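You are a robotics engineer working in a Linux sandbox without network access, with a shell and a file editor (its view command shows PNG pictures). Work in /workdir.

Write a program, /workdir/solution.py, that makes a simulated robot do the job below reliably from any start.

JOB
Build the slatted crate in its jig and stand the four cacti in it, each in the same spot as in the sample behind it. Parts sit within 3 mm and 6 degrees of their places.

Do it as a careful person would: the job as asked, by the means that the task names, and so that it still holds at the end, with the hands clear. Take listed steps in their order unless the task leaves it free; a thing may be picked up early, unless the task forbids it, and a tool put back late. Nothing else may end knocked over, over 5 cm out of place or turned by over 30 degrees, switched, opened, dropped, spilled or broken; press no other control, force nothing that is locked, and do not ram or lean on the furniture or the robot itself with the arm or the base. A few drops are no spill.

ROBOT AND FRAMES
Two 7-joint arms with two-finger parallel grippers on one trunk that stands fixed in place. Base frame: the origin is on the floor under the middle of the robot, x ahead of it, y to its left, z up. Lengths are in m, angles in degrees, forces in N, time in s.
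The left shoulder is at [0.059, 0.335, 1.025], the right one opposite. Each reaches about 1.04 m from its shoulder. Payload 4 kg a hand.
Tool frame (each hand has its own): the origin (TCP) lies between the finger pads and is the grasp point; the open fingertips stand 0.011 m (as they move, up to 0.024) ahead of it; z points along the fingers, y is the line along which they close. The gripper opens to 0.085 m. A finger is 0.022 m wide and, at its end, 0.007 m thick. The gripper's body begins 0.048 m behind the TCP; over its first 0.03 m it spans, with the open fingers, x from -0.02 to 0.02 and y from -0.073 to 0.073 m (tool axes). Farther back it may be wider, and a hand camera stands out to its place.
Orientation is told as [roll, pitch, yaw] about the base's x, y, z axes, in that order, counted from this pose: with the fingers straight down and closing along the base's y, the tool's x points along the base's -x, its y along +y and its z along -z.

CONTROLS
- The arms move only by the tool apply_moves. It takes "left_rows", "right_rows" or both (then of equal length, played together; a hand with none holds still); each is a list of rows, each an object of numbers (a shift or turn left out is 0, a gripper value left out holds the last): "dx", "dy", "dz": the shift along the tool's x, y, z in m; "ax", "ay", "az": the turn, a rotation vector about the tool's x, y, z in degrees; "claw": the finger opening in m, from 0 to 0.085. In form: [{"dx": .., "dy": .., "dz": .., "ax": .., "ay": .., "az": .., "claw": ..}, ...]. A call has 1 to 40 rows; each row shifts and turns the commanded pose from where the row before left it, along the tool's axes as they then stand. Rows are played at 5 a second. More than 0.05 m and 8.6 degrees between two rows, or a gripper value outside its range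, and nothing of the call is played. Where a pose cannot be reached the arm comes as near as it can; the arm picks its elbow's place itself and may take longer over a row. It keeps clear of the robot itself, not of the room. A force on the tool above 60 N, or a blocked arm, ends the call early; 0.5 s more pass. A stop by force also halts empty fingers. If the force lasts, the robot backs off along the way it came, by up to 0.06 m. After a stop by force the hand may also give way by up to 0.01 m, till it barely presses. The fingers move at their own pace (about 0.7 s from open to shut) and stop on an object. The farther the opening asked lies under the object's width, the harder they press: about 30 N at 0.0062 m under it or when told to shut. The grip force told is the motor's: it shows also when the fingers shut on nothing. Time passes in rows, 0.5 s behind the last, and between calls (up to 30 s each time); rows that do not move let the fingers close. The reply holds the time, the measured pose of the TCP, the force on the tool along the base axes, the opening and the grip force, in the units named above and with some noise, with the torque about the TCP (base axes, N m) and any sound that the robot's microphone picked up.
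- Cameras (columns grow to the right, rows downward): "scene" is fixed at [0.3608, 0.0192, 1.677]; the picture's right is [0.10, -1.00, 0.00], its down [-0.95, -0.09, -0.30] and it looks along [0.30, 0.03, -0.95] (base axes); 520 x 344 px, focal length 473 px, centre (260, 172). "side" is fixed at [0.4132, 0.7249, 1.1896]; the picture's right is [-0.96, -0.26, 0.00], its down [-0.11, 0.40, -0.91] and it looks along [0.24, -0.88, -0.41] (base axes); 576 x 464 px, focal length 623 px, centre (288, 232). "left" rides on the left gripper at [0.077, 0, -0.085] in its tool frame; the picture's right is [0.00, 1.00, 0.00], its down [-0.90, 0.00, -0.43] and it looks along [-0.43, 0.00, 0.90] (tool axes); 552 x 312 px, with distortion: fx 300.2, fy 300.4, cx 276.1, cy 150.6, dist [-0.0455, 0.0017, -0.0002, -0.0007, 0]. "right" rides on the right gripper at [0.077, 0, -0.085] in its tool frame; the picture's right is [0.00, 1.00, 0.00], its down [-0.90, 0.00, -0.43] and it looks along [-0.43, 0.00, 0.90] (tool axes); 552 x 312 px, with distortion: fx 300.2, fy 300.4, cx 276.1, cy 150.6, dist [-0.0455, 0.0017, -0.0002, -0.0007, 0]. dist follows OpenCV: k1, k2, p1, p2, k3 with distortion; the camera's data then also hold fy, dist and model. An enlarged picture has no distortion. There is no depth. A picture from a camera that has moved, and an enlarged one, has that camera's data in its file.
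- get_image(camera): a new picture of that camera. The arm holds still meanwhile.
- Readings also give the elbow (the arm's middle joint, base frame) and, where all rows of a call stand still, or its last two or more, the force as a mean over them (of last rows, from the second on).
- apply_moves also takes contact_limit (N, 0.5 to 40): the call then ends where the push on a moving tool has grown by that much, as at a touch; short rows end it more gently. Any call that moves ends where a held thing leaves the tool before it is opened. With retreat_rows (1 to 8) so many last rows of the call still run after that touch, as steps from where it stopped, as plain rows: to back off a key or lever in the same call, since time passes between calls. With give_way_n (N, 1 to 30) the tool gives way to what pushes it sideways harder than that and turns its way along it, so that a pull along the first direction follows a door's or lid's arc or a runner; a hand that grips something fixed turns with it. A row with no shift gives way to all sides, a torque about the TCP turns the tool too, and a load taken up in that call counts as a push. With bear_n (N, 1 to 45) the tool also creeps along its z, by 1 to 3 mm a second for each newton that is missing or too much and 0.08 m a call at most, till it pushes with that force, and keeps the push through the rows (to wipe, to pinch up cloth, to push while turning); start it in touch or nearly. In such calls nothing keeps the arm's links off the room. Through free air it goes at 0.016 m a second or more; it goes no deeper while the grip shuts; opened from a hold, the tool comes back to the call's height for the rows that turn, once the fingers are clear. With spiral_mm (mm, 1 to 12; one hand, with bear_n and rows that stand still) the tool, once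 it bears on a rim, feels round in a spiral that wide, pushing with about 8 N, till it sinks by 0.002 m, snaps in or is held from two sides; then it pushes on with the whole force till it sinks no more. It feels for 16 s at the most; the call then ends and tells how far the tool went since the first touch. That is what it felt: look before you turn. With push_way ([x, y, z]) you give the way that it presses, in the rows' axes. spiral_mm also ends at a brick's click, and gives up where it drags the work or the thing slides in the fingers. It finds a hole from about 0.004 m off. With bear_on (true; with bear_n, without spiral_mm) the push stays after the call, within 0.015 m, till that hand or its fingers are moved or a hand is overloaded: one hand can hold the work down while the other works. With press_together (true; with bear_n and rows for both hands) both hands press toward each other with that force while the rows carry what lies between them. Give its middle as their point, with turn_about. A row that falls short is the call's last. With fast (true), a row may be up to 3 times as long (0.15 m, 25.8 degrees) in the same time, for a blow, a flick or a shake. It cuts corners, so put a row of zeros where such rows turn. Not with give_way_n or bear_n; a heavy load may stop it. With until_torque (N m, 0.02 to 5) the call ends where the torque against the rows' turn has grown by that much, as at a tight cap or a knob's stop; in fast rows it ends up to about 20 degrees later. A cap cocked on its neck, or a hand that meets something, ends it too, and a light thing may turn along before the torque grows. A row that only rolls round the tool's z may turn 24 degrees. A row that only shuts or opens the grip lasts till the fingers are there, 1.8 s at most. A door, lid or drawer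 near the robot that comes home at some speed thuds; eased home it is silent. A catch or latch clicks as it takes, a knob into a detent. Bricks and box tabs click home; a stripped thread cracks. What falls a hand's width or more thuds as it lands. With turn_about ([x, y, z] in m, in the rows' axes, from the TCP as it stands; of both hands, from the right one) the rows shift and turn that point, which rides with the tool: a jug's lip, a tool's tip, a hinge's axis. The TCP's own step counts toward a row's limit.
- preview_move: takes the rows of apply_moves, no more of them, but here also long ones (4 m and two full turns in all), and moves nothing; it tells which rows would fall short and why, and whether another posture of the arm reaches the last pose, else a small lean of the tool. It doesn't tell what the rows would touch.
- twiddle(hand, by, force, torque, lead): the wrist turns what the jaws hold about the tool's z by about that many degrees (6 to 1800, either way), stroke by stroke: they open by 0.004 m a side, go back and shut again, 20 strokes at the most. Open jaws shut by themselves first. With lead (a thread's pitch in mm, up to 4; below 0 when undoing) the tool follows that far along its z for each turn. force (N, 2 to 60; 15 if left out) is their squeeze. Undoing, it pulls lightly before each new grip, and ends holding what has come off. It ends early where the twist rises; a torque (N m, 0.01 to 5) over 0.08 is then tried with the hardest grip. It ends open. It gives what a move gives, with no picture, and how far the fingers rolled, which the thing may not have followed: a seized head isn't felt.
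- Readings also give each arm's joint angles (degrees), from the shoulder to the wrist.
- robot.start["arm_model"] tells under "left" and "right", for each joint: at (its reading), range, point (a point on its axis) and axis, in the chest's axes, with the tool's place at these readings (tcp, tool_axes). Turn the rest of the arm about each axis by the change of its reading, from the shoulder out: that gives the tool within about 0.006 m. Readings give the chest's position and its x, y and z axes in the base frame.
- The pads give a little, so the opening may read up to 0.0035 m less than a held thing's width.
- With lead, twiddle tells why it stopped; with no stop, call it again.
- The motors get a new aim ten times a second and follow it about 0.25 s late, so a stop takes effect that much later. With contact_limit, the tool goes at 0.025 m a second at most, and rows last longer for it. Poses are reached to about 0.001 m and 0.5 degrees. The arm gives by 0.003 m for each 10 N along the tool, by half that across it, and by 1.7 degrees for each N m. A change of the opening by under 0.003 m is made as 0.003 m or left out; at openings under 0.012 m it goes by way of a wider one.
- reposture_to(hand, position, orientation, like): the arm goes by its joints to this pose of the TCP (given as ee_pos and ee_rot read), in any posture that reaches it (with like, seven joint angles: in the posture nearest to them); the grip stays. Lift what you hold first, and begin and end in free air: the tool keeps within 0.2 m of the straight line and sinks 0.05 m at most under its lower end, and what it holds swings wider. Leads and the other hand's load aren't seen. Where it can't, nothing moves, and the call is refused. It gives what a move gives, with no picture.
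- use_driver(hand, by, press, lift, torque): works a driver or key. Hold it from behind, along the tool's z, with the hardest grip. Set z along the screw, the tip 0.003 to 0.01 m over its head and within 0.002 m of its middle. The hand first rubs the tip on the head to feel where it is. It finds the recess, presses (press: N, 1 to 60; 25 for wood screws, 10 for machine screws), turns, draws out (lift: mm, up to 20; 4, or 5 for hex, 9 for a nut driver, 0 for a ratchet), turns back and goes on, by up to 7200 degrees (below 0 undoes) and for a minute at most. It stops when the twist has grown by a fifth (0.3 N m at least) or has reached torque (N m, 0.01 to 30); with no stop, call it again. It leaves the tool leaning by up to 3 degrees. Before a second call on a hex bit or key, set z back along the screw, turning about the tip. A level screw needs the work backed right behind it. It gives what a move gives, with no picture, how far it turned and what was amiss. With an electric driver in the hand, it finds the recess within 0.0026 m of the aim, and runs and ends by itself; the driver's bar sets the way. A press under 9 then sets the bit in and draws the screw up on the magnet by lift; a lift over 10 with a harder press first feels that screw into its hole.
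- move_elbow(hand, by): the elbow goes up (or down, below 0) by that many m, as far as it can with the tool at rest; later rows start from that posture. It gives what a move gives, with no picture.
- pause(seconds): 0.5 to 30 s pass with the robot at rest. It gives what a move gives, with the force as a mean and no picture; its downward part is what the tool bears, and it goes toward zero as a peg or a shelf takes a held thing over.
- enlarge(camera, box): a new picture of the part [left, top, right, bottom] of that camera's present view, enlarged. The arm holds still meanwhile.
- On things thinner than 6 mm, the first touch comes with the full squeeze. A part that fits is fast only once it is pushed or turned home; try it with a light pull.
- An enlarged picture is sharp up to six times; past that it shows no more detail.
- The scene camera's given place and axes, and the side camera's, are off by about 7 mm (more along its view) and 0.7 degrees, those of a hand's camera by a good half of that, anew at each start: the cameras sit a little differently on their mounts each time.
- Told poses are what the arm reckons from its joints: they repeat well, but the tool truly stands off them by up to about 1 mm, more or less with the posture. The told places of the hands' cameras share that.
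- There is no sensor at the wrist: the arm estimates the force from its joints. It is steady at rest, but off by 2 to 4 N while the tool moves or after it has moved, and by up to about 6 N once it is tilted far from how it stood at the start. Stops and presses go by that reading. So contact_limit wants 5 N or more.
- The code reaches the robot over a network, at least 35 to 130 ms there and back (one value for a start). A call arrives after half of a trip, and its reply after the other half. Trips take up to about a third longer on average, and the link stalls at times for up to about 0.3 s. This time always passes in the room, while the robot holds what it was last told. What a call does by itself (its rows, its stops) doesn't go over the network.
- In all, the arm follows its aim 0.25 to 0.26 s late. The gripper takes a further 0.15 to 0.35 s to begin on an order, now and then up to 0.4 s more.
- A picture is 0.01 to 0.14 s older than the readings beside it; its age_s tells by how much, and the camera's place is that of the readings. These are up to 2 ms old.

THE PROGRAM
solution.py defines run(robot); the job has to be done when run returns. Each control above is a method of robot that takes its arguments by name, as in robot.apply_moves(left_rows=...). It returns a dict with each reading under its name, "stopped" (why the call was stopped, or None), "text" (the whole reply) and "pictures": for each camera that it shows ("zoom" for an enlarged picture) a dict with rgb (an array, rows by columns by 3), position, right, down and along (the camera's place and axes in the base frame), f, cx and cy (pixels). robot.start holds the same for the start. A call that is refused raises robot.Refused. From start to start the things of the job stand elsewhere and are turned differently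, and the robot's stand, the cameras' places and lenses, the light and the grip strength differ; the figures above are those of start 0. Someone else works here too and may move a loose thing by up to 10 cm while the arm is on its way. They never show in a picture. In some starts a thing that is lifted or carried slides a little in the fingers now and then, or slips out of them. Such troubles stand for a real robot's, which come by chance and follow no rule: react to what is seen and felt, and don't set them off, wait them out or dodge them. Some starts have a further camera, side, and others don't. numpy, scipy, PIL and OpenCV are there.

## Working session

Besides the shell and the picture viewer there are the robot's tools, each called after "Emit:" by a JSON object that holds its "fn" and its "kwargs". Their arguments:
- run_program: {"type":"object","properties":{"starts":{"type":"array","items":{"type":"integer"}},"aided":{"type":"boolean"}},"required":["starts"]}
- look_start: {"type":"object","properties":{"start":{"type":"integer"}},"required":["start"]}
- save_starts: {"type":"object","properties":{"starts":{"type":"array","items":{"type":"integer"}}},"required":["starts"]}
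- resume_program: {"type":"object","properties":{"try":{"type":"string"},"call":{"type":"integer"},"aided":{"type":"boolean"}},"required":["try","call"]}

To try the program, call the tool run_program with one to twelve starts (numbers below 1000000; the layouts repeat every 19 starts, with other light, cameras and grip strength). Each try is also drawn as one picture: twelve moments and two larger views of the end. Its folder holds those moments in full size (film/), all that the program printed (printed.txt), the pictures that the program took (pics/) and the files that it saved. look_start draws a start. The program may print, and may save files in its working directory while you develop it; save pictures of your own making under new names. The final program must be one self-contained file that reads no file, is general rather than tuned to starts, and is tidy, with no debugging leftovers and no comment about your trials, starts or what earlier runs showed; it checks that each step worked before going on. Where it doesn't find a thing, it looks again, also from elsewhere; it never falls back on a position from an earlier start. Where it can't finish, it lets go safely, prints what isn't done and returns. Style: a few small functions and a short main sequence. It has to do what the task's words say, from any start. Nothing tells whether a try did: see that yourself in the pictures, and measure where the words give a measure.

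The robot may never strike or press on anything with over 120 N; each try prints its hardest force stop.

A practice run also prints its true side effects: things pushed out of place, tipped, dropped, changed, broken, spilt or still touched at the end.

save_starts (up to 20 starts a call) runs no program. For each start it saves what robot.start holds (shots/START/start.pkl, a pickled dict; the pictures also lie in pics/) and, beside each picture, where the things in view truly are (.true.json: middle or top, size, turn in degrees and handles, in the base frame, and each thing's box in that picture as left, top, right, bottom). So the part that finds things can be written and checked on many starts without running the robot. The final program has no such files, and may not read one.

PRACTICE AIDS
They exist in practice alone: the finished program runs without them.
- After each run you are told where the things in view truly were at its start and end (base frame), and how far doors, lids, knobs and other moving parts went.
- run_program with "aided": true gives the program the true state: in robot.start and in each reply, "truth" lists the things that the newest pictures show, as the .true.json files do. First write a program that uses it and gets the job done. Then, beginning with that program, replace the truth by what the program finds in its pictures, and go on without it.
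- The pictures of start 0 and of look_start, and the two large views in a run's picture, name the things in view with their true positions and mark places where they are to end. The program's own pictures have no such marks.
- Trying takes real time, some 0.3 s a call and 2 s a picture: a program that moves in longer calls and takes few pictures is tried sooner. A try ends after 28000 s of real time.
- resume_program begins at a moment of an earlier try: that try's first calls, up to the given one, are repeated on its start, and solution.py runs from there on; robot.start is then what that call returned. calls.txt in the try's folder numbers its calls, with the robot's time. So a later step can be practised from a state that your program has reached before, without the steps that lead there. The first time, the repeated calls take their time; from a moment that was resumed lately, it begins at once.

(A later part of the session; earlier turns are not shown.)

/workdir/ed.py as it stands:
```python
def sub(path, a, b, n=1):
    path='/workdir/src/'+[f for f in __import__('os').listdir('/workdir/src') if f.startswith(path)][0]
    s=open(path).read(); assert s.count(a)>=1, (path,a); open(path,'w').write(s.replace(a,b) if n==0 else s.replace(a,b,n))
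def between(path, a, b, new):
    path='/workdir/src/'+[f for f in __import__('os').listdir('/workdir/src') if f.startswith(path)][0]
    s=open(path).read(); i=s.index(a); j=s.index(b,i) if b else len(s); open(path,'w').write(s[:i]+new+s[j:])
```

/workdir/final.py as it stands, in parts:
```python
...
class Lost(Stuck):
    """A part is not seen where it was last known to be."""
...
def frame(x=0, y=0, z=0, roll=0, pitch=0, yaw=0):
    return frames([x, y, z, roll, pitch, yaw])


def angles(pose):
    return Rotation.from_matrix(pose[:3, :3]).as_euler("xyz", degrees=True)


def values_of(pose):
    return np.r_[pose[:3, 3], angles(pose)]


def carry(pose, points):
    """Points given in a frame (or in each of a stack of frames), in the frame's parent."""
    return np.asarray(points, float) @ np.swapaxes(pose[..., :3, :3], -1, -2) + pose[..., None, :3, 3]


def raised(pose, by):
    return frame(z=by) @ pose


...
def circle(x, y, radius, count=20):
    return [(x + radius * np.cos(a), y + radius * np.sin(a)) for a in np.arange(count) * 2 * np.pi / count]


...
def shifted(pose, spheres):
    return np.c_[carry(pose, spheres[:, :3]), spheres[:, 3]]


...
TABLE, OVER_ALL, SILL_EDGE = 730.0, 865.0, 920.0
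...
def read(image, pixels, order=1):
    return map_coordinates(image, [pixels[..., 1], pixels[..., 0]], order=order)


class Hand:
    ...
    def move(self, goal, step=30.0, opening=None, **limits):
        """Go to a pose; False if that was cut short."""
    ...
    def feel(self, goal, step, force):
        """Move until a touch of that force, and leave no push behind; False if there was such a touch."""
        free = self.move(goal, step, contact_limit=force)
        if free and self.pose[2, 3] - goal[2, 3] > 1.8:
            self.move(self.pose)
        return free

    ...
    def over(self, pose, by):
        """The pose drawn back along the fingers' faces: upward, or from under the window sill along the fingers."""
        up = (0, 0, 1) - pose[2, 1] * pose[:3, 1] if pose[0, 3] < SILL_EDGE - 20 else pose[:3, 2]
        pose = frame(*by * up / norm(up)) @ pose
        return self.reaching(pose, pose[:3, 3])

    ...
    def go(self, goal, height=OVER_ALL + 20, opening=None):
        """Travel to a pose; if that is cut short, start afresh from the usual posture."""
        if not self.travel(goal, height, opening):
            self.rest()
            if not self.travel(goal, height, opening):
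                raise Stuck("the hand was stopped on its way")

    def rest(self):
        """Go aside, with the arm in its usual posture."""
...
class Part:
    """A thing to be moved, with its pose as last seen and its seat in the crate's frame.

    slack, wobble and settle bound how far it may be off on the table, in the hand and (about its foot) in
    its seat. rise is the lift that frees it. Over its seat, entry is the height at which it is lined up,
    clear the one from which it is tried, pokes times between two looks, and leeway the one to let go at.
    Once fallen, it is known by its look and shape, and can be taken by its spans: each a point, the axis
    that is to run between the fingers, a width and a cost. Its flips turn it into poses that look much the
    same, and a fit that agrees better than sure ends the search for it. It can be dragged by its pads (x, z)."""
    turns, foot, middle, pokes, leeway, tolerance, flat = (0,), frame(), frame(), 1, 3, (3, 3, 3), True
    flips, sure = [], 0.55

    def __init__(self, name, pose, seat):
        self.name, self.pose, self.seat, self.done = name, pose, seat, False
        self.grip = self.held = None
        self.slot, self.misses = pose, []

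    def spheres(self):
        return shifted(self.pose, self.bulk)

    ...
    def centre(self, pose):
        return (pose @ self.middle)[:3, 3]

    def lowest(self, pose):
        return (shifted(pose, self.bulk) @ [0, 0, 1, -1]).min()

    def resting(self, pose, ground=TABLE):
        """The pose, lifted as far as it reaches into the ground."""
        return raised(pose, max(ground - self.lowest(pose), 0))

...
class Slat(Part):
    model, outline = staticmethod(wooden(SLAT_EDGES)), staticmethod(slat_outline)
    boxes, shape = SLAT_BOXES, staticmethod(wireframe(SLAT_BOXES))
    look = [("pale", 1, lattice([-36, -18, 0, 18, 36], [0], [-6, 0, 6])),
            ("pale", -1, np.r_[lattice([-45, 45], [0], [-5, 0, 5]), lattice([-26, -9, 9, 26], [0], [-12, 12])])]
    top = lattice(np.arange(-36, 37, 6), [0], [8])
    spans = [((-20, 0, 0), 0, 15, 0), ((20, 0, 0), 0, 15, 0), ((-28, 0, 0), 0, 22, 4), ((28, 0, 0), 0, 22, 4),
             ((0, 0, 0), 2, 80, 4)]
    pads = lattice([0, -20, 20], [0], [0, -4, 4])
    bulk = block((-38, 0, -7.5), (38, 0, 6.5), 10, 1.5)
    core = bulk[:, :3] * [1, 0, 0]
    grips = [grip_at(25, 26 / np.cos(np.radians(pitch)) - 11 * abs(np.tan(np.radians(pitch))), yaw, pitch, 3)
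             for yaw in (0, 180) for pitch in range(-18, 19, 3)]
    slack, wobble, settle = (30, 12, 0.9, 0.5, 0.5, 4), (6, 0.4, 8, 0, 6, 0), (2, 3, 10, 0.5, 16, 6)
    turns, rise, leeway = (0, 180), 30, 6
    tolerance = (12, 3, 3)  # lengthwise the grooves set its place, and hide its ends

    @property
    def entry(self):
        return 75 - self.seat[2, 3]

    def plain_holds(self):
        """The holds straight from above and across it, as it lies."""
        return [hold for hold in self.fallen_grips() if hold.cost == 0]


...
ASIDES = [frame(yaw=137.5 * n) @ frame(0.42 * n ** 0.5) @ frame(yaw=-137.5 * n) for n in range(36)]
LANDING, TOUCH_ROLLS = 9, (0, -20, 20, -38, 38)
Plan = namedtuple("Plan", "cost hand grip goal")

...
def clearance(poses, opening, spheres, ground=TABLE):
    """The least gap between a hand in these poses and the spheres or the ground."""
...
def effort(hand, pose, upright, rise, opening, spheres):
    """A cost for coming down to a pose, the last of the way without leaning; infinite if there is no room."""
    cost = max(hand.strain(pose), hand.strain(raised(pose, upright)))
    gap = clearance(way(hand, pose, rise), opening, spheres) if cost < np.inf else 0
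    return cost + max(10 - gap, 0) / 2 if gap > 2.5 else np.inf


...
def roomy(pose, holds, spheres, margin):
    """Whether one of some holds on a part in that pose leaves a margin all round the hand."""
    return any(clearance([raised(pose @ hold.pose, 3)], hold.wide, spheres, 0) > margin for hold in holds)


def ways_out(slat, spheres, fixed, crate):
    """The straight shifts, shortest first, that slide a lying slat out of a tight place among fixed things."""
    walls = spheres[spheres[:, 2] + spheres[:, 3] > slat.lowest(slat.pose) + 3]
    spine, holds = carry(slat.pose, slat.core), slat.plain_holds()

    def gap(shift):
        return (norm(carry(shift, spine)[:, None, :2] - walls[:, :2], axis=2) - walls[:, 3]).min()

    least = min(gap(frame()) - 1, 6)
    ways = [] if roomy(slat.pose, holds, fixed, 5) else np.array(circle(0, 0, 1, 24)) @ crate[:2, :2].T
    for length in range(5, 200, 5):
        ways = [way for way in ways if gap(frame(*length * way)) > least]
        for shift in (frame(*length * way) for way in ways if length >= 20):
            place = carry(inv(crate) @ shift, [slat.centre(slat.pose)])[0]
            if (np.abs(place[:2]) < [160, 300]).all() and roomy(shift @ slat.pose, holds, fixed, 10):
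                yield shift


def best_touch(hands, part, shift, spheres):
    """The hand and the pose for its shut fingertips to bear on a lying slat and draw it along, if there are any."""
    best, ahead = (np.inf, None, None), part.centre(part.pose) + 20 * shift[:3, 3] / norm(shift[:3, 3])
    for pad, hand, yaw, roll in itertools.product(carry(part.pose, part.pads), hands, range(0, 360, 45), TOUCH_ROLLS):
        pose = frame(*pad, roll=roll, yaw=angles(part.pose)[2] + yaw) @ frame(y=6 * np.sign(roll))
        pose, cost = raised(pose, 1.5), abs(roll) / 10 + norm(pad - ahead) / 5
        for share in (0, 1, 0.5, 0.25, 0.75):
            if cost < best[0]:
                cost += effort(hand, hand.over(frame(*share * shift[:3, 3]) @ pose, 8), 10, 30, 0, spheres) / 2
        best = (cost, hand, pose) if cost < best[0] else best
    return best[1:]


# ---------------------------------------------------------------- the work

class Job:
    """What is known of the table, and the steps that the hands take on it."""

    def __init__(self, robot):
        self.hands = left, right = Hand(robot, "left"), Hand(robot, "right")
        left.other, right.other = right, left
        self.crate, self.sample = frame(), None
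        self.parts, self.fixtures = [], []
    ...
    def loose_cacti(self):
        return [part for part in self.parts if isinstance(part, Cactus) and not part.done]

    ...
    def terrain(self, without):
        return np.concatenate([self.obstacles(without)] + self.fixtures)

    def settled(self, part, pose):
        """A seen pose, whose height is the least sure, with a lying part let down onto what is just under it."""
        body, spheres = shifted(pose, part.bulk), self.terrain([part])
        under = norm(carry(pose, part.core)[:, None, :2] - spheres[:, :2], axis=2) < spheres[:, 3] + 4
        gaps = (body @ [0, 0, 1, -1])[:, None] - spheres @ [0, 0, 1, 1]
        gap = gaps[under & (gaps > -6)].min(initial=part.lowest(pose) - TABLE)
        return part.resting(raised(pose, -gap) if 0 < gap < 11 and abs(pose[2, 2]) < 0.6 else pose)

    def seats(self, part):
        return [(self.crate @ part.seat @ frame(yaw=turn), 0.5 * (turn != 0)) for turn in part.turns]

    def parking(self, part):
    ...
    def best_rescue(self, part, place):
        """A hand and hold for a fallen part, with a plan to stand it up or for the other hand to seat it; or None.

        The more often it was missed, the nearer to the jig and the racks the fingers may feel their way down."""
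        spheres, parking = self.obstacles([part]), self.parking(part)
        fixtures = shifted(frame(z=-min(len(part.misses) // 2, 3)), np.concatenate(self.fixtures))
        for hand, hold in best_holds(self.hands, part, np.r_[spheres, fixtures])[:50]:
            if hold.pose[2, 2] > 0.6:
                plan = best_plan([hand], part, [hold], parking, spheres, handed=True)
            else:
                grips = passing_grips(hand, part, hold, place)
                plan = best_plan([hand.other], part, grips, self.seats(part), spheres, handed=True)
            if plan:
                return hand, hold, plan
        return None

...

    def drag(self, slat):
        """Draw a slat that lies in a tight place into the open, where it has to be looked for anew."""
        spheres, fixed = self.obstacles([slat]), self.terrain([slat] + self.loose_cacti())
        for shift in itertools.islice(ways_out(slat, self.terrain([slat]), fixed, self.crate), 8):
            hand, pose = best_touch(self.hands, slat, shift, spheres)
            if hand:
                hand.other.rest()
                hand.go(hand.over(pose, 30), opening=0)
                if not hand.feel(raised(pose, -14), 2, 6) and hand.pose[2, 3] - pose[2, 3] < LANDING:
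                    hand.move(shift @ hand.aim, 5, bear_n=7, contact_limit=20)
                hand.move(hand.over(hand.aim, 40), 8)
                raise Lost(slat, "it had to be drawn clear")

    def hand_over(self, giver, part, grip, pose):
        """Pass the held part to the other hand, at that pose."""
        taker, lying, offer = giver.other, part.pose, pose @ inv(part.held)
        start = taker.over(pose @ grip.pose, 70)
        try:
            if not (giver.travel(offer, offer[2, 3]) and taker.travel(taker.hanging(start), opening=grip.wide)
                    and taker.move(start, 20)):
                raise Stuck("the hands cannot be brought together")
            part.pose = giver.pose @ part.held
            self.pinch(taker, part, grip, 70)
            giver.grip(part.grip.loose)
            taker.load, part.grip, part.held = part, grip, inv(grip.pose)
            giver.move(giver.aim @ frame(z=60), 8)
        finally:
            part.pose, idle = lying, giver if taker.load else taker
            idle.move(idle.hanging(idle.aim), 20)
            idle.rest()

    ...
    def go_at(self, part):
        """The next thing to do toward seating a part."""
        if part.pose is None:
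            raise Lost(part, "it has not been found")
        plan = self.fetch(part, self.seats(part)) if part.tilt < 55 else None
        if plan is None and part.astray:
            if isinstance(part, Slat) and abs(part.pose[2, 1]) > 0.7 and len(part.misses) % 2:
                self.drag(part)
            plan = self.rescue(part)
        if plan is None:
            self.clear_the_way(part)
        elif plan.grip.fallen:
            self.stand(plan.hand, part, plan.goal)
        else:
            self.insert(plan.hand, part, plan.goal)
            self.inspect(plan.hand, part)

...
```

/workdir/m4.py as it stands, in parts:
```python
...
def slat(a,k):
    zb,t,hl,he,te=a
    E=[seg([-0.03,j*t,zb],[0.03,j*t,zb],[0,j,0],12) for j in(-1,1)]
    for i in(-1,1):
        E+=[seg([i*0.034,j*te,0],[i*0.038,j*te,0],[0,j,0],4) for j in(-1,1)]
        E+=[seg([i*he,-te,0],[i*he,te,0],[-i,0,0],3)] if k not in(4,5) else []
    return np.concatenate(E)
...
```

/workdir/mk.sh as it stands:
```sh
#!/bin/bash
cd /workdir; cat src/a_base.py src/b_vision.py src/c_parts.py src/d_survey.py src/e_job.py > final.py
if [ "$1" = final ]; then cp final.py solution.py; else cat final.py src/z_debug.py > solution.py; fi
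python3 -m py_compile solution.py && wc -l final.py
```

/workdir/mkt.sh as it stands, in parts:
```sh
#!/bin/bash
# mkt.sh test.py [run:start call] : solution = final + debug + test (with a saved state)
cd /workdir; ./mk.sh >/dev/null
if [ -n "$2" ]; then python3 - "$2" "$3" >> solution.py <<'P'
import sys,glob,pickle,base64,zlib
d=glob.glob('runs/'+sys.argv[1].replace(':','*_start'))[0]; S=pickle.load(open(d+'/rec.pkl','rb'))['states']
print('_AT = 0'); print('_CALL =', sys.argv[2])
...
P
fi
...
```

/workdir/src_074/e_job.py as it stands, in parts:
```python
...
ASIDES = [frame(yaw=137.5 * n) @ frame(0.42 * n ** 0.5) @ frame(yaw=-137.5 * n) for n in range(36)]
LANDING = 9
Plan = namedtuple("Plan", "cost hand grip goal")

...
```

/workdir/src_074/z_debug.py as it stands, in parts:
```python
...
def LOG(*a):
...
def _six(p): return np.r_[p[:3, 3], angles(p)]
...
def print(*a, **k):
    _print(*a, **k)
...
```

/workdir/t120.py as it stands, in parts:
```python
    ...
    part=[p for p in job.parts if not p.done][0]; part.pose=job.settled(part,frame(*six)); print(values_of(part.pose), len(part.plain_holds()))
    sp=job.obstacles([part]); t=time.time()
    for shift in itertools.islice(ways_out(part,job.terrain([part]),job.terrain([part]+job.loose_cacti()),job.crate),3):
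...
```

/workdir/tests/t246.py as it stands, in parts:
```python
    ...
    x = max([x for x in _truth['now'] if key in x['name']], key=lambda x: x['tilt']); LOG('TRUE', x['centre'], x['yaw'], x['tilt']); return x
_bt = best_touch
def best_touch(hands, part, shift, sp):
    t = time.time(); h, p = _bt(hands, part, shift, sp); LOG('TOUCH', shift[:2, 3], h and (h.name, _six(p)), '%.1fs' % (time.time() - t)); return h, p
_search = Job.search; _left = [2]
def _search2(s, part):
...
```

```bash
cd /workdir && grep -v "  L[0-9]* sight\|  fit \|plan " runs/077_start246/log.txt | cut -c1-230 | head -70
```

```text
  554 TRUE [0.716, 0.116, 0.731] -153.0 90
  578 fallen fallen X0 end slat [716. 116. 731.] mid [713.3 116.1 737.4] tilt 88 true [716. 116. 731.] tilt 90 0.81
  578 pose [ 713.3  116.1  737.4   88.2   -0.1 -169.4] [ 713.3  116.1  731.8   88.2   -0.1 -169.4]
  600 state 37 end slat
  600 TOUCH [-140.     0.5] ('left', array([692.9, 116.4, 733.4,   0. ,   0. , -79.4])) 0.4s
  621   #43 apply l 6 [693.1 116.  757. ] F [1.4, 1.4, 1.3] w 0.0 g 29.7 stopped in row 19 (left hand): the force on the tool changed by as much as was asked; the commanded pose now lies on the row's line, as far along as the tool
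  627   #44 apply l 20 [558.6 115.9 754.1] F [7.0, 0.6, 6.6] w 0.0 g 31.8   
  629 PRINT end slat: it had to be drawn clear
  659 leads X1 [('d end slat', [0.675, 0.112, 0.731], 90)]
  686 fallen fallen X2 end slat [669.6 105.8 741. ] mid [672.  111.9 737.8] tilt 95 true [675. 112. 731.] tilt 90 0.82
  710   L2 lean [95, 97] side d [ 0.3  0.  -0.2 -0.  -0.   0. ] 0.89 [627.3  10.  806.7  -0.    0.   89.8] true [635.  10. 773.] top 807 yaw 90.0 tilt 0
  710   L3 lean [95, 97] side d [0.2 0.2 0.  0.  0.  0. ] 0.98 [728.7   9.2 807.    0.   -0.  -90.2] true [723.  10. 773.] top 807 yaw -90.0 tilt 0
  710   L4 lean [95, 97] side d [ 0.3  0.  -0.2 -0.  -0.   0. ] 0.89 [627.3  10.  806.7  -0.    0.   89.8] true [635.  10. 773.] top 807 yaw 90.0 tilt 0
  710   L5 lean [95, 97] side d [0.2 0.2 0.  0.  0.  0. ] 0.98 [728.7   9.2 807.    0.   -0.  -90.2] true [723.  10. 773.] top 807 yaw -90.0 tilt 0
  710   L6 lean [95, 97] side d [ 0.3  0.  -0.2 -0.  -0.   0. ] 0.89 [627.3  10.  806.7  -0.    0.   89.8] true [635.  10. 773.] top 807 yaw 90.0 tilt 0
  710   L7 lean [95, 97] side d [0.2 0.2 0.  0.  0.  0. ] 0.98 [728.7   9.2 807.    0.   -0.  -90.2] true [723.  10. 773.] top 807 yaw -90.0 tilt 0
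  710 state 97 end slat
  710 rescue left w 80 [670.8 122.4 715.1   0.   12.  -83.4] meet [ 612.6 -127.9  908.    -0.2  -42.4  -78.6] [ 617.5 -120.2  928.   -41.1   11.5 -178.3] 3.6s
  731   L8 look_ov [104] end slat d [ 3.1  0.6 -0.  -0.   0.   0.1] 0.93 [675.1 112.5 732.2  94.5  -0.3   6.7] true [675. 112. 731.] top 733 yaw 97.0 tilt 90
  731   L9 look_ov [104] end slat d [ 0.  -0.  -0.  -0.1  0.  -0. ] 0.93 [675.1 112.5 732.2  94.4  -0.3   6.7] true [675. 112. 731.] top 733 yaw 97.0 tilt 90
  737   #106 apply l 8 [674.8 117.9 742.8] F [-1.3, 1.9, 6.8] w 85.7 g 0.2   
  740   #108 apply l  [675.5 117.5 745.3] F [0.0, 0.5, 4.9] w 79.9 g 29.1   
  755   #115 apply r  [ 541.2 -377.  1018.1] F [-0.5, -0.7, 0.6] w 24.8 g 0.0 stopped in row 16 (left hand): the held thing left the tool; the commanded pose is now the measured one heard: thud | stopped in row 16 (left hand): the
  761 PRINT end slat: it slipped out of the fingers
  783   L12 lean [131, 133] side d [ 0.2 -0.  -0.1 -0.  -0.   0. ] 0.90 [627.3   9.9 806.8  -0.    0.   89.8] true [635.  10. 773.] top 807 yaw 90.0 tilt 0
  783   L13 lean [131, 133] side d [ 0.2  0.2  0.1  0.1 -0.   0.1] 0.98 [728.6   9.2 807.1   0.2  -0.  -90.1] true [723.  10. 773.] top 807 yaw -90.0 tilt 0
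  783   L14 lean [131, 133] side d [ 0.2 -0.  -0.1 -0.  -0.   0. ] 0.90 [627.3   9.9 806.8  -0.    0.   89.8] true [635.  10. 773.] top 807 yaw 90.0 tilt 0
  783   L15 lean [131, 133] side d [ 0.2  0.2  0.1  0.1 -0.   0.1] 0.98 [728.6   9.2 807.1   0.2  -0.  -90.1] true [723.  10. 773.] top 807 yaw -90.0 tilt 0
  783   L16 lean [131, 133] side d [ 0.2 -0.  -0.1 -0.  -0.   0. ] 0.90 [627.3   9.9 806.8  -0.    0.   89.8] true [635.  10. 773.] top 807 yaw 90.0 tilt 0
  783   L17 lean [131, 133] side d [ 0.2  0.2  0.1  0.1 -0.   0.1] 0.98 [728.6   9.2 807.1   0.2  -0.  -90.1] true [723.  10. 773.] top 807 yaw -90.0 tilt 0
  783 state 133 end slat
  783 rescue left w 80 [676.8  98.6 716.2  -0.   24.   96.7] meet [ 611.5 -140.1  925.1   49.    42.   138.1] [ 617.5 -120.2  928.   -57.   -26.5  175.6] 5.0s
  801   L18 look_ov [140] end slat d [ 2.1 -6.7 -0.   0.   0.  -7.1] 0.32 [677.2 105.8 732.2  94.4  -0.3  -0.4] true [626. 195. 744.] top 754 yaw -90.0 tilt 0
  801   L19 look_ov [140] end slat d [-0.2  0.  -0.1  0.8  0.   0. ] 0.32 [677.  105.8 732.   95.2  -0.3  -0.4] true [626. 195. 744.] top 754 yaw -90.0 tilt 0
  801 PRINT end slat: it is not where it was seen
  826 leads X3 [('d end slat', [0.606, -0.089, 0.735], 115)]
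  844   #173 repos l  [ 450.   359.8 1044. ] F [-0.4, 0.4, -2.2] w 5.2 g 0.1   
  854 fallen fallen X4 end slat [604.7 -90.3 738.6] mid [606.  -89.4 734.8] tilt 69 true [606. -89. 735.] tilt 115 0.87
  879   L22 lean [190, 192] side d [ 0.1 -0.  -0.1  0.  -0.  -0. ] 0.89 [627.4   9.9 806.8   0.    0.   89.8] true [635.  10. 773.] top 807 yaw 90.0 tilt 0
  879   L23 lean [190, 192] side d [ 0.2  0.2  0.   0.1 -0.   0.1] 0.98 [728.7   9.2 807.    0.1  -0.  -90.1] true [723.  10. 773.] top 807 yaw -90.0 tilt 0
  879   L24 lean [190, 192] side d [ 0.1 -0.  -0.1  0.  -0.  -0. ] 0.89 [627.4   9.9 806.8   0.    0.   89.8] true [635.  10. 773.] top 807 yaw 90.0 tilt 0
  879   L25 lean [190, 192] side d [ 0.2  0.2  0.   0.1 -0.   0.1] 0.98 [728.7   9.2 807.    0.1  -0.  -90.1] true [723.  10. 773.] top 807 yaw -90.0 tilt 0
  879   L26 lean [190, 192] side d [ 0.1 -0.  -0.1  0.  -0.  -0. ] 0.89 [627.4   9.9 806.8   0.    0.   89.8] true [635.  10. 773.] top 807 yaw 90.0 tilt 0
  879   L27 lean [190, 192] side d [ 0.2  0.2  0.   0.1 -0.   0.1] 0.98 [728.7   9.2 807.    0.1  -0.  -90.1] true [723.  10. 773.] top 807 yaw -90.0 tilt 0
  879 state 192 end slat
  879 rescue right w 15 [ 611.3 -114.6  727.1    0.    12.   -77.5] meet [ 646.2 -137.   930.5   35.8   -5.5  -31.4] [ 617.5 -120.2  928.    31.6   18.6  141.6] 23.4s
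  913   L28 look_ov [199] end slat d [ 0.2  0.3  0.  -0.   0.   0.7] 0.94 [606.2 -89.1 735.2 -68.6  -1.5 -77.4] true [606. -89. 735.] top 740 yaw 12.0 tilt 115
  913   L29 look_ov [199] end slat d [ 0.   0.   0.2 -0.3  0.4 -0. ] 0.94 [606.2 -89.1 735.4 -69.   -1.7 -77.4] true [606. -89. 735.] top 740 yaw 12.0 tilt 115
  920   #201 apply r 8 [ 613.6 -119.1  755.7] F [0.1, -0.6, 0.8] w 25.9 g 0.0 stopped in row 22 (right hand): the force on the tool changed by as much as was asked; the commanded pose now lies on the row's line, as far along as th
  922   #203 apply r  [ 613.6 -119.1  756.1] F [0.0, -0.3, 1.3] w 7.9 g 0.1   
  924   #204 apply r  [ 613.6 -119.1  756.1] F [0.1, -0.3, 0.1] w 25.9 g 0.1   
  926   #206 apply r  [ 614.1 -118.2  764.5] F [-2.3, -0.9, 8.1] w 6.8 g 17.8   
  929   #207 apply r  [ 614.  -118.3  767. ] F [0.3, -1.7, -0.5] w 25.9 g 0.0   
  931 PRINT end slat: the fingers did not get hold of it
  945 TRUE [0.606, -0.087, 0.74] 14.0 179
  945 real time 381
```

```bash
cd /workdir && python3 - <<'E'
from ed import *
between('e', 'def ways_out(', '# ---------------------------------------------------------------- the work', '''def ways_out(slat, spheres, fixed, crate):
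    """The straight shifts that slide a lying slat out of a tight place among fixed things."""
    walls = spheres[spheres[:, 2] + spheres[:, 3] > slat.lowest(slat.pose) + 3]
    spine, holds = carry(slat.pose, slat.core), slat.plain_holds()

    def gap(shift):
        return (norm(carry(shift, spine)[:, None, :2] - walls[:, :2], axis=2) - walls[:, 3]).min()

    least = min(gap(frame()) - 1, 6)
    for way in [] if roomy(slat.pose, holds, fixed, 5) else np.array(circle(0, 0, 1, 24)) @ crate[:2, :2].T:
        for length in range(5, 200, 5):
            shift = frame(*length * way)
            if gap(shift) < least or (np.abs(slat.centre(inv(crate) @ shift @ slat.pose)[:2]) > [150, 300]).any():
                break
            if roomy(shift @ slat.pose, holds, fixed, 10):
                yield np.r_[(length + 12) * way, 0]
                break


def touches(slat, shift):
    """Poses and costs for shut fingertips to give a lying slat a shift: from behind, or else by bearing on it."""
    foot = frame(*slat.centre(slat.pose)[:2], slat.lowest(slat.pose), yaw=np.degrees(np.arctan2(shift[1], shift[0])))
    for aside, yaw in itertools.product((0, -4, 4, -8, 8), (90, 270, 0, 180)):
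        poses = (foot @ frame(-back, aside, yaw=yaw) for back in itertools.count(20, 2))
        yield next(pose for pose in poses if clearance([pose], 0, slat.spheres(), 0) > 4), abs(aside) / 2 + yaw % 180 / -45
    for pad, yaw, roll in itertools.product(slat.pads, range(0, 360, 45), (0, -20, 20, -38, 38)):
        pose = frame(*carry(raised(slat.pose, 4), [pad])[0], roll=roll, yaw=angles(slat.pose)[2] + yaw)
        yield pose @ frame(y=6 * np.sign(roll)), 12 + abs(roll) / 10 + abs(pad[0]) / 5


def best_push(hands, slat, shifts, spheres):
    """The hand, its pose and the shift that get a lying slat into the open most easily, if there are any."""
    best = (np.inf, None, None, None)
    for shift in sorted(shifts, key=norm):
        for (pose, cost), hand in itertools.product(touches(slat, shift), hands):
            cost += norm(shift) / 20
            for share in (0, 1, 0.5, 0.25, 0.75):
                if cost < best[0]:
                    cost += effort(hand, frame(*share * shift) @ raised(pose, 3.5), 10, 30, 0, spheres) / 5
            best = (cost, hand, pose, shift) if cost < best[0] else best
    return best[1:]


''')
sub('e', "abs(aside) / 2 + yaw % 180 / -45", "abs(aside) / 2 + risk")
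sub('e', "    for aside, yaw in itertools.product((0, -4, 4, -8, 8), (90, 270, 0, 180)):", "    for aside, (yaw, risk) in itertools.product((0, -4, 4, -8, 8), ((90, 0), (270, 0), (0, 2), (180, 2))):")
sub('e', "LANDING, TOUCH_ROLLS = 9, (0, -20, 20, -38, 38)\n", "LANDING = 9\n")
between('e', '    def drag(self, slat):', '    def hand_over(', '''    def push_clear(self, slat):
        """If a slat lies in a tight place, slide it into the open, where it has to be looked for anew."""
        spheres, fixed = self.terrain([slat]), self.terrain([slat] + self.loose_cacti())
        hand, pose, shift = best_push(self.hands, slat, ways_out(slat, spheres, fixed, self.crate), spheres)
        if hand:
            hand.other.rest()
            hand.go(hand.over(pose, 30), opening=0)
            if not hand.feel(raised(pose, -12), 2, 6) and hand.pose[2, 3] - pose[2, 3] < LANDING:
                hand.move(frame(*shift) @ hand.aim, 5.5, bear_n=6, contact_limit=16)
            hand.move(hand.over(hand.aim, 40), 8)
            raise Lost(slat, "it had to be pushed clear")

''')
sub('e', "len(part.misses) % 2:\n                self.drag(part)", "len(part.misses) % 3:\n                self.push_clear(part)")
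sub('c', "It can be dragged by its pads (x, z).", "")
sub('c', "ends the search for it. \"\"\"", "ends the search for it.\"\"\"")
E
python3 - <<'E'
import re
s=open('/workdir/t120.py').read()
s=s[:s.index("    sp=job.obstacles")]+'''    sp=job.terrain([part]); t=time.time(); W=list(ways_out(part,sp,job.terrain([part]+job.loose_cacti()),job.crate)); print(W, '%.1f'%(time.time()-t))
    h,p,shift=best_push(job.hands,part,W,sp); print(shift,h and (h.name,values_of(p)),'%.1f'%(time.time()-t))
    for six in ((678,job.crate[1,3]+76,738,-90,0,0),(678,job.crate[1,3]-76,738,-90,0,0),(606,job.crate[1,3]-99,735,-68,0,-77),(760,job.crate[1,3],732,90,0,90),(598,job.crate[1,3]+20,732,90,0,90),(700,job.crate[1,3]-100,732,90,0,0)):
        part.pose=job.settled(part,frame(*six)); t=time.time(); W=list(ways_out(part,sp,job.terrain([part]+job.loose_cacti()),job.crate))
        h,p,shift=best_push(job.hands,part,W,sp); print('  ',values_of(part.pose),len(W),shift,h and (h.name,values_of(p)),'%.1f'%(time.time()-t))
'''
open('/workdir/t120.py','w').write(s)
for n in ('t246','t244'):
    s=open(f'/workdir/tests/{n}.py').read()
    i=s.index('_bt = best_touch'); j=s.index('_search = Job.search')
    s=s[:i]+"_bt = best_push\ndef best_push(*a):\n    t = time.time(); h, p, shift = _bt(*a); LOG('TOUCH', shift, h and (h.name, _six(p)), '%.1fs' % (time.time() - t)); return h, p, shift\n"+s[j:]
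    s=s.replace('_left = [2]','_left = [1]')
    open(f'/workdir/tests/{n}.py','w').write(s)
E
./mk.sh && awk 'length>120' final.py; timeout 100 python3 t120.py; ./mkt.sh tests/t246.py 074:246 0
```

```text
1784 final.py
[ 713.    116.1   732.06  -85.7     0.   -169.2 ] 4
[array([-152.  ,    0.56,    0.  ])] 0.7
[-152.      0.56    0.  ] ('left', array([713.  , 116.1 , 736.06,   0.  ,   0.  , 100.8 ])) 1.3
   [678.    85.57 737.43 -90.     0.     0.  ] 2 [-122.55   33.32    0.  ] ('left', array([678.  ,  84.84, 745.12,  38.  ,   0.  , 180.  ])) 5.3
   [678.   -66.43 737.45 -90.     0.     0.  ] 8 None None 17.0
   [606.   -89.43 734.31 -68.     0.   -77.  ] 0 None None 0.1
   [760.     9.57 731.5   90.     0.    90.  ] 2 None None 3.9
   [598.    29.57 731.5   90.     0.    90.  ] 3 None None 12.9
   [700.   -90.43 731.5   90.     0.     0.  ] 2 [-107.      0.39    0.  ] ('right', array([700.  , -94.43, 735.5 ,   0.  ,   0.  ,  90.  ])) 1.7
[705.  166.  731.5 -90.    0.    2. ] 4
[array([-147.  ,   -0.64,    0.  ])] 1.0
[-147.     -0.64    0.  ] ('left', array([705. , 166. , 735.5,   0. ,   0. , 137. ])) 1.8
   [678.   135.78 737.56 -90.     0.     0.  ] 2 [-117.98   31.07    0.  ] ('left', array([678.  , 135.06, 745.25,  38.  ,   0.  , 180.  ])) 5.3
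   [678.   -16.22 737.59 -90.     0.     0.  ] 6 [-20.88 -79.3    0.  ] ('right', array([678.  , -15.49, 745.28, -38.  ,   0.  , 180.  ])) 8.7
   [606.   -39.22 734.31 -68.     0.   -77.  ] 0 None None 0.1
   [760.    59.78 731.5   90.     0.    90.  ] 0 None None 0.9
   [598.    79.78 731.5   90.     0.    90.  ] 0 None None 0.3
   [700.   -40.22 731.5   90.     0.     0.  ] 2 [-107.     -0.46    0.  ] ('right', array([700.  , -44.22, 735.5 ,   0.  ,   0.  ,  90.  ])) 1.7
ok
```

Emit:
{"fn": "resume_program", "kwargs": {"try": "074_start246", "call": 364, "aided": true}}

```text
start 246: the program ran to its end; ended at 758 s after 115 calls; force stops 0; side effects: none; picture: runs/078_start246/film.png
truly, at the start (base frame, m): slatted crate side middle [0.726, -0.185, 0.769], turned -90.0 degrees; slatted crate side middle [0.774, -0.185, 0.769], turned -90.0 degrees; eared end slat middle [0.626, 0.231, 0.744], turned -90.0 degrees; eared end slat middle [0.626, 0.195, 0.744], turned -90.0 degrees; eared end slat middle [0.626, 0.159, 0.744], turned -90.0 degrees; eared end slat middle [0.74, 0.231, 0.744], turned -90.0 degrees; eared end slat middle [0.74, 0.195, 0.744], turned -90.0 degrees; eared end slat middle [0.74, 0.159, 0.744], turned -90.0 degrees; big potted barrel cactus middle [0.592, -0.002, 0.76], turned 48.0 degrees; big potted cluster cactus middle [0.536, 0.066, 0.77], turned -167.0 degrees; big potted saguaro cactus middle [0.564, -0.233, 0.777], turned 81.0 degrees; big potted column cactus middle [0.679, -0.159, 0.772], turned 120.0 degrees; dresser cornice middle [0.537, 0.4, 0.739], turned -90.0 degrees; dresser shelf middle [0.601, 0.385, 0.748], turned -90.0 degrees; dresser shelf middle [0.659, 0.385, 0.748], turned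 -90.0 degrees; plate rack middle [0.74, 0.385, 0.787], turned -90.0 degrees
truly, at the end (base frame, m): slatted crate side middle [0.635, 0.01, 0.773], turned 90.0 degrees; slatted crate side middle [0.723, 0.01, 0.773], turned -90.0 degrees; eared end slat middle [0.626, 0.231, 0.744], turned -90.0 degrees; eared end slat middle [0.626, 0.195, 0.744], turned -90.0 degrees; eared end slat middle [0.678, -0.048, 0.758], turned -90.0 degrees; eared end slat middle [0.74, 0.231, 0.744], turned -90.0 degrees; eared end slat middle [0.74, 0.195, 0.744], turned -90.0 degrees; eared end slat middle [0.57, 0.117, 0.731], turned -173.0 degrees; big potted barrel cactus middle [0.592, -0.002, 0.76], turned 48.0 degrees; big potted cluster cactus middle [0.536, 0.066, 0.77], turned -167.0 degrees; big potted saguaro cactus middle [0.564, -0.233, 0.777], turned 81.0 degrees; big potted column cactus middle [0.679, -0.159, 0.772], turned 120.0 degrees; crate floor middle [0.679, 0.01, 0.742], turned -90.0 degrees; dresser shelf middle [0.601, 0.385, 0.748], turned -90.0 degrees
end slat: it had to be pushed clear
end slat: it had to be pushed clear
```

```bash
cd /workdir && grep -v "  L[0-9]* sight\|  fit \|plan \| lean " $(ls -d runs/*_start246 | tail -1)/log.txt | cut -c1-200 | head -50
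```

```text
  554 TRUE [0.716, 0.116, 0.731] -153.0 90
  578 fallen fallen X0 end slat [716. 116. 731.] mid [712.4 116.  737.8] tilt 89 true [716. 116. 731.] tilt 90 0.84
  578 pose [712.4 116.  737.8  89.   -1.5  11. ] [712.4 116.  732.6  89.   -1.5  11. ]
  601 state 37 end slat
  601 TOUCH [-152.     0.6    0. ] ('left', array([712.4, 116. , 736.6,   0. ,   0. , -79. ])) 1.5s
  622   #43 apply l 6 [712.2 116.  756.8] F [1.5, 1.1, 0.0] w 0.0 g 31.8 stopped in row 20 (left hand): the force on the tool changed by as much as was asked; the commanded pose now lies on the row's 
  629   #44 apply l 16 [563.4 118.5 756.8] F [4.5, 1.8, 6.1] w 0.0 g 29.8   
  631 PRINT end slat: it had to be pushed clear
  660 leads X1 [('d end slat', [0.588, 0.117, 0.731], 90)]
  687 fallen fallen X2 end slat [588.4 115.1 734.2] mid [586.2 116.5 736.3] tilt 93 true [588. 117. 731.] tilt 90 0.88
  712 state 97 end slat
  712 TOUCH [-27.    0.1   0. ] ('left', array([644.2, 116.2, 730. ,   0. ,   0. , -90.2])) 3.0s
  735   #103 apply l 6 [644.5 116.9 754. ] F [0.0, 1.1, 1.0] w 0.0 g 32.0 stopped in row 18 (left hand): the force on the tool changed by as much as was asked; the commanded pose now lies on the row's
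  737   #104 apply l 16 [621.7 117.1 754.3] F [5.6, 0.8, 6.0] w 0.0 g 32.2   
  739 PRINT end slat: it had to be pushed clear
  758 TRUE [0.57, 0.117, 0.731] -173.0 90
  758 real time 183
```

```bash
cd /workdir && python3 - <<'E'
from ed import *
between('e', '    for aside, (yaw, risk) in', '    for pad, yaw, roll in', '''    for aside, lean, yaw in itertools.product((0, -4, 4, -8, 8), (0, 14, 26, 38), range(0, 360, 90)):
        stance = frame(0, aside, 12 * np.sin(np.radians(lean)), pitch=lean) @ frame(yaw=yaw)
        poses = (foot @ frame(-back) @ stance for back in itertools.count(20, 2))
        behind = next(pose for pose in poses if clearance([pose], 0, slat.spheres(), 0) > 4)
        yield behind, abs(aside) / 2 + lean / 6 + 2 * (yaw % 180 == 0)
''')
E
./mk.sh && awk 'length>120' final.py; sed -i 's/_left = \[1\]/_left = [3]/' tests/t244.py; timeout 100 python3 t120.py; ./mkt.sh tests/t244.py 074:244 0
```

```text
1786 final.py
[ 713.    116.1   732.06  -85.7     0.   -169.2 ] 4
[array([-152.  ,    0.56,    0.  ])] 0.7
[-152.      0.56    0.  ] ('left', array([771.  , 115.89, 732.9 ,  14.  ,   0.  , -90.21])) 1.1
   [678.    85.57 737.43 -90.     0.     0.  ] 2 [-122.55   33.32    0.  ] ('left', array([678.  ,  84.84, 745.12,  38.  ,   0.  , 180.  ])) 6.5
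   [678.   -66.43 737.45 -90.     0.     0.  ] 8 None None 21.3
   [606.   -89.43 734.31 -68.     0.   -77.  ] 0 None None 0.0
   [760.     9.57 731.5   90.     0.    90.  ] 2 None None 3.9
   [598.    29.57 731.5   90.     0.    90.  ] 3 None None 15.3
   [700.   -90.43 731.5   90.     0.     0.  ] 2 [-107.      0.39    0.  ] ('right', array([700.  , -94.43, 735.5 ,   0.  ,   0.  ,  90.  ])) 2.6
[705.  166.  731.5 -90.    0.    2. ] 4
[array([-147.  ,   -0.64,    0.  ])] 1.0
[-147.     -0.64    0.  ] ('right', array([760.98, 170.24, 737.39,  38.  ,   0.  , -89.75])) 1.8
   [678.   135.78 737.56 -90.     0.     0.  ] 2 [-117.98   31.07    0.  ] ('left', array([678.  , 135.06, 745.25,  38.  ,   0.  , 180.  ])) 6.3
   [678.   -16.22 737.59 -90.     0.     0.  ] 6 [-20.88 -79.3    0.  ] ('right', array([678.  , -15.49, 745.28, -38.  ,   0.  , 180.  ])) 12.3
   [606.   -39.22 734.31 -68.     0.   -77.  ] 0 None None 0.0
   [760.    59.78 731.5   90.     0.    90.  ] 0 None None 0.7
   [598.    79.78 731.5   90.     0.    90.  ] 0 None None 0.2
   [700.   -40.22 731.5   90.     0.     0.  ] 2 [-107.     -0.46    0.  ] ('right', array([700.  , -44.22, 735.5 ,   0.  ,   0.  ,  90.  ])) 2.6
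ok
```

Emit:
{"fn": "resume_program", "kwargs": {"try": "074_start244", "call": 636, "aided": true}}

```text
start 244: the program ran to its end; ended at 1472 s after 266 calls; force stops 1, the hardest at 109 N; side effects: none; picture: runs/079_start244/film.png
truly, at the start (base frame, m): slatted crate side middle [0.726, -0.135, 0.769], turned -90.0 degrees; slatted crate side middle [0.774, -0.135, 0.769], turned -90.0 degrees; eared end slat middle [0.626, 0.281, 0.744], turned -90.0 degrees; eared end slat middle [0.626, 0.245, 0.744], turned -90.0 degrees; eared end slat middle [0.626, 0.209, 0.744], turned -90.0 degrees; eared end slat middle [0.74, 0.281, 0.744], turned -90.0 degrees; eared end slat middle [0.74, 0.245, 0.744], turned -90.0 degrees; eared end slat middle [0.74, 0.209, 0.744], turned -90.0 degrees; big potted barrel cactus middle [0.577, 0.111, 0.76], turned 159.0 degrees; big potted cluster cactus middle [0.597, -0.006, 0.77], turned -15.0 degrees; big potted saguaro cactus middle [0.582, -0.21, 0.777], turned 175.0 degrees; big potted column cactus middle [0.624, -0.123, 0.772], turned -45.0 degrees; dresser cornice middle [0.537, 0.45, 0.739], turned -90.0 degrees; dresser shelf middle [0.601, 0.435, 0.748], turned -90.0 degrees; crate floor middle [0.678, 0.06, 0.742], turned -90.0 degrees; dresser shelf middle [0.659, 0.435, 0.748], turned -90.0 degrees
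truly, at the end (base frame, m): slatted crate side middle [0.634, 0.06, 0.773], turned 90.0 degrees; slatted crate side middle [0.722, 0.06, 0.773], turned -90.0 degrees; eared end slat middle [0.678, 0.002, 0.795], turned -90.0 degrees; eared end slat middle [0.678, 0.002, 0.776], turned -90.0 degrees; eared end slat middle [0.678, 0.002, 0.757], turned -89.0 degrees; eared end slat middle [0.576, 0.17, 0.731], turned -132.0 degrees; eared end slat middle [0.678, 0.118, 0.776], turned -90.0 degrees; eared end slat middle [0.677, 0.118, 0.757], turned -90.0 degrees; big potted barrel cactus middle [0.577, 0.111, 0.76], turned 159.0 degrees; big potted cluster cactus middle [0.597, -0.006, 0.77], turned -15.0 degrees; big potted saguaro cactus middle [0.582, -0.21, 0.777], turned 175.0 degrees; big potted column cactus middle [0.624, -0.123, 0.772], turned -45.0 degrees; crate floor middle [0.678, 0.06, 0.742], turned -90.0 degrees; dresser shelf middle [0.601, 0.435, 0.748], turned -90.0 degrees
end slat: it had to be pushed clear
end slat: it had to be pushed clear
end slat: it slipped out of the fingers
end slat: it is not where it was seen
end slat: the fingers did not get hold of it
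```

```bash
cd /workdir && grep -v "  L[0-9]* sight\|  fit \| lean " $(ls -d runs/*_start244 | tail -1)/log.txt | cut -c1-200 | head -70
```

```text
 1023 TRUE [0.702, 0.174, 0.731] 91.0 90
 1048 fallen fallen X0 end slat [702. 174. 731.] mid [704.3 174.5 729.8] tilt 94 true [702. 174. 731.] tilt 90 0.91
 1048 pose [ 704.3  174.5  729.8   93.7   -0.2 -179.7] [ 704.3  174.5  732.1   93.7   -0.2 -179.7]
 1070 state 37 end slat
 1070 TOUCH [-147.    -0.6    0. ] ('left', array([704.3, 170.5, 736.3,   0. ,   0. , 135.3])) 2.4s
 1088   #43 apply l 6 [705.4 170.3 756.9] F [-1.6, -0.2, 0.6] w 0.0 g 21.9 stopped in row 21 (left hand): the force on the tool changed by as much as was asked; the commanded pose now lies on the row'
 1095   #44 apply l 16 [558.8 168.6 756.8] F [-0.5, -1.1, 6.6] w 0.0 g 17.4   
 1097 PRINT end slat: it had to be pushed clear
 1123 leads X1 [('d end slat', [0.577, 0.174, 0.731], 90)]
 1149 fallen fallen X2 end slat [579.1 176.6 730.2] mid [578.8 174.4 729.8] tilt 85 true [577. 174. 731.] tilt 90 0.91
 1174 state 96 end slat
 1174 TOUCH [-22.   -0.1   0. ] ('left', array([634.9, 170.6, 730. ,   0. ,   0. , -89.8])) 3.7s
 1198   #102 apply l 6 [635.2 171.2 754. ] F [-1.4, -0.7, 1.6] w 0.0 g 21.8 stopped in row 18 (left hand): the force on the tool changed by as much as was asked; the commanded pose now lies on the row
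 1200   #103 apply l 16 [617.  170.5 753.8] F [4.4, 1.8, 5.0] w 0.0 g 21.6   
 1202 PRINT end slat: it had to be pushed clear
 1231 leads X3 [('d end slat', [0.567, 0.174, 0.731], 90)]
 1258 fallen fallen X4 end slat [570.  176.7 730.3] mid [568.1 174.5 730.3] tilt 94 true [567. 174. 731.] tilt 90 0.91
 1282 state 155 end slat
 1282 rescue left w 15 [541.1 174.5 725.9   0.    0.   -0.1] meet [ 645.9  -68.1  920.    47.4   -3.2 -167.7] [618.6 -70.4 928.1 -47.    7.9 178. ] 5.8s
 1299   L16 look_ov [162] end slat d [-1.6 -0.2 -0.  -0.  -0.   1.2] 0.88 [ 566.6  174.3  733.1   94.1    1.7 -178.8] true [567. 174. 731.] top 733 yaw -177.0 tilt 90
 1299   L17 look_ov [162] end slat d [ 0.9 -0.2 -2.6  0.4  0.5 -0. ] 0.90 [ 567.5  174.1  730.5   93.7    1.2 -178.9] true [567. 174. 731.] top 733 yaw -177.0 tilt 90
 1305   #164 apply l 8 [539.9 173.4 753.7] F [-3.6, -0.3, 6.1] w 26.0 g 0.4   
 1307   #166 apply l  [539.8 173.6 754.4] F [-1.7, -0.6, -0.4] w 18.8 g 26.6   
 1311   #168 apply l  [540.6 173.4 789.5] F [-2.5, -0.6, -1.3] w 8.0 g 0.0 stopped in row 7 (left hand): the held thing left the tool; the commanded pose is now the measured one stopped in row 7 (left
 1311 PRINT end slat: it slipped out of the fingers
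 1326 state 182 end slat
 1326 rescue right w 15 [ 548.7  173.7  725.9    0.    12.  -178.9] meet [ 596.2  -71.8  919.8  -46.4   15.9 -174.3] [618.6 -70.4 928.1 -48.4  -2.4   6.8] 2.5s
 1343   L26 look_ov [189] end slat d [ 0.1  4.3 -0.   0.  -0.  -1.7] 0.15 [567.6 178.4 732.7  93.7   1.2 179.4] true [571. 167. 731.] top 733 yaw 92.0 tilt 90
 1343   L27 look_ov [189] end slat d [-0. -0. -0.  0. -0.  0.] 0.15 [567.6 178.4 732.7  93.7   1.2 179.5] true [571. 167. 731.] top 733 yaw 92.0 tilt 90
 1343 PRINT end slat: it is not where it was seen
 1371 leads X5 [('d end slat', [0.571, 0.167, 0.731], 90)]
 1397 fallen fallen X6 end slat [570.7 169.1 730.8] mid [571.3 168.1 730.9] tilt 80 true [571. 167. 731.] tilt 90 0.86
 1421 state 240 end slat
 1421 TOUCH None None 0.1s
 1421 rescue left w 15 [557.1 180.2 729.1   0.   12.  140.3] meet [602.  -65.2 917.2  38.4  22.7 164.6] [618.6 -70.4 928.1  43.7   2.3 -13. ] 4.2s
 1440   L36 look_ov [247] end slat d [ 0.2  0.6 -0.   0.  -0.  -1.9] 0.89 [571.5 168.7 735.1  80.1   3.4 -42.2] true [571. 167. 731.] top 733 yaw 92.0 tilt 90
 1440   L37 look_ov [247] end slat d [-0.  -0.1 -1.2  0.3 -0.9  0. ] 0.92 [571.5 168.6 733.9  80.9   3.  -42.1] true [571. 167. 731.] top 733 yaw 92.0 tilt 90
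 1446   #249 apply l 8 [554.2 184.2 757.4] F [-2.3, -1.4, 0.6] w 25.6 g 0.0 stopped in row 21 (left hand): the force on the tool changed by as much as was asked; the commanded pose now lies on the row
 1449   #251 apply l  [553.8 183.4 758.7] F [-1.1, -1.2, 0.6] w 0.0 g 5.6 stopped in row 2 (left hand): the force on the tool passed its limit at 109 N (the readings are from after the stop); the comm
 1450   #252 apply l  [554.2 183.6 758.3] F [-1.1, -0.4, 0.2] w 26.0 g 0.1  stops so far: 1, the hardest at 109 N 
 1453   #254 apply l  [554.  183.5 760.2] F [-1.6, -0.1, -0.5] w 7.6 g 0.0  stops so far: 1, the hardest at 109 N 
 1454   #255 apply l  [554.  183.5 760.2] F [-1.5, -0.1, -0.5] w 25.6 g 0.0  stops so far: 1, the hardest at 109 N 
 1456 PRINT end slat: the fingers did not get hold of it
 1471 TRUE [0.576, 0.17, 0.731] -132.0 90
 1471 real time 377
```

```bash
cd /workdir && python3 - <<'E'
from ed import *
between('e', '    least = min(gap(frame()) - 1, 6)', 'def touches(', '''    def passable(shift):
        place = slat.centre(inv(crate) @ shift @ slat.pose)
        return gap(shift) > min(gap(frame()) - 1, 6) and (np.abs(place[:2]) < [150, 300]).all()

    for way in [] if roomy(slat.pose, holds, fixed, 5) else np.array(circle(0, 0, 1, 24)) @ crate[:2, :2].T:
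        shifts = itertools.takewhile(passable, (frame(*length * way) for length in range(5, 200, 5)))
        ends = list(itertools.islice((shift for shift in shifts if roomy(shift @ slat.pose, holds, fixed, 10)), 5))
        if ends:
            yield ends[-1][:3, 3] + [*8 * way, 0]


''')
between('e', '    def settled(self, part, pose):', '    def seats(', '''    def settled(self, part, pose):
        """A seen pose, whose height is the least sure, with a lying part let down onto what is just under it."""
        body, spheres = shifted(pose, part.bulk), self.terrain([part])
        under = norm(carry(pose, part.core)[:, None, :2] - spheres[:, :2], axis=2) < spheres[:, 3] + 4
        gaps = (body @ [0, 0, 1, -1])[:, None] - spheres @ [0, 0, 1, 1]
        if isinstance(part, Slat) and abs(pose[2, 1]) > 0.97 and not under.any():
            pose = frame(*pose[:3, 3], 90 * np.sign(pose[2, 1]), 0, angles(pose)[2])
        gap = gaps[under & (gaps > -6)].min(initial=part.lowest(pose) - TABLE)
        return part.resting(raised(pose, -gap) if 0 < gap < 11 and abs(pose[2, 2]) < 0.6 else pose)

''')
sub('e', '''        fixtures = shifted(frame(z=-min(len(part.misses) // 2, 3)), np.concatenate(self.fixtures))
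''', '''        nearer = np.clip((len(part.misses) - part.patience) // 2, 0, 3)
        fixtures = shifted(frame(z=-nearer), np.concatenate(self.fixtures))
''')
sub('e', "The more often it was missed, the nearer to the jig and the racks the fingers may feel their way down.", "Once it has been missed often enough, the fingers may feel their way down nearer to the jig and the racks.")
sub('c', "    flips, sure = [], 0.55\n", "    flips, sure, patience = [], 0.55, 0\n")
sub('c', "    turns, rise, leeway = (0, 180), 30, 6\n", "    turns, rise, leeway, patience = (0, 180), 30, 6, 6\n")
sub('c', "ends the search for it.\"\"\"", "ends the search for it. patience is the number of misses\n    before tighter holds are tried.\"\"\"")
E
./mk.sh && awk 'length>120' final.py; timeout 100 python3 t120.py | grep -v "^   "; python3 -m pyflakes final.py 2>/dev/null; ./mk.sh final; cp -r src src_080
```

```text
1790 final.py
[ 713.   116.1  731.5  -90.     0.  -169.2] 4
[array([-168.  ,    0.62,    0.  ])] 1.1
[-168.      0.62    0.  ] ('left', array([771.  , 115.89, 732.9 ,  14.  ,   0.  , -90.21])) 1.6
[705.  166.  731.5 -90.    0.    2. ] 4
[array([-163.  ,   -0.71,    0.  ])] 1.4
[-163.     -0.71    0.  ] ('left', array([704.86, 170.  , 735.5 ,   0.  ,   0.  , 137.  ])) 3.1
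1790 final.py
```

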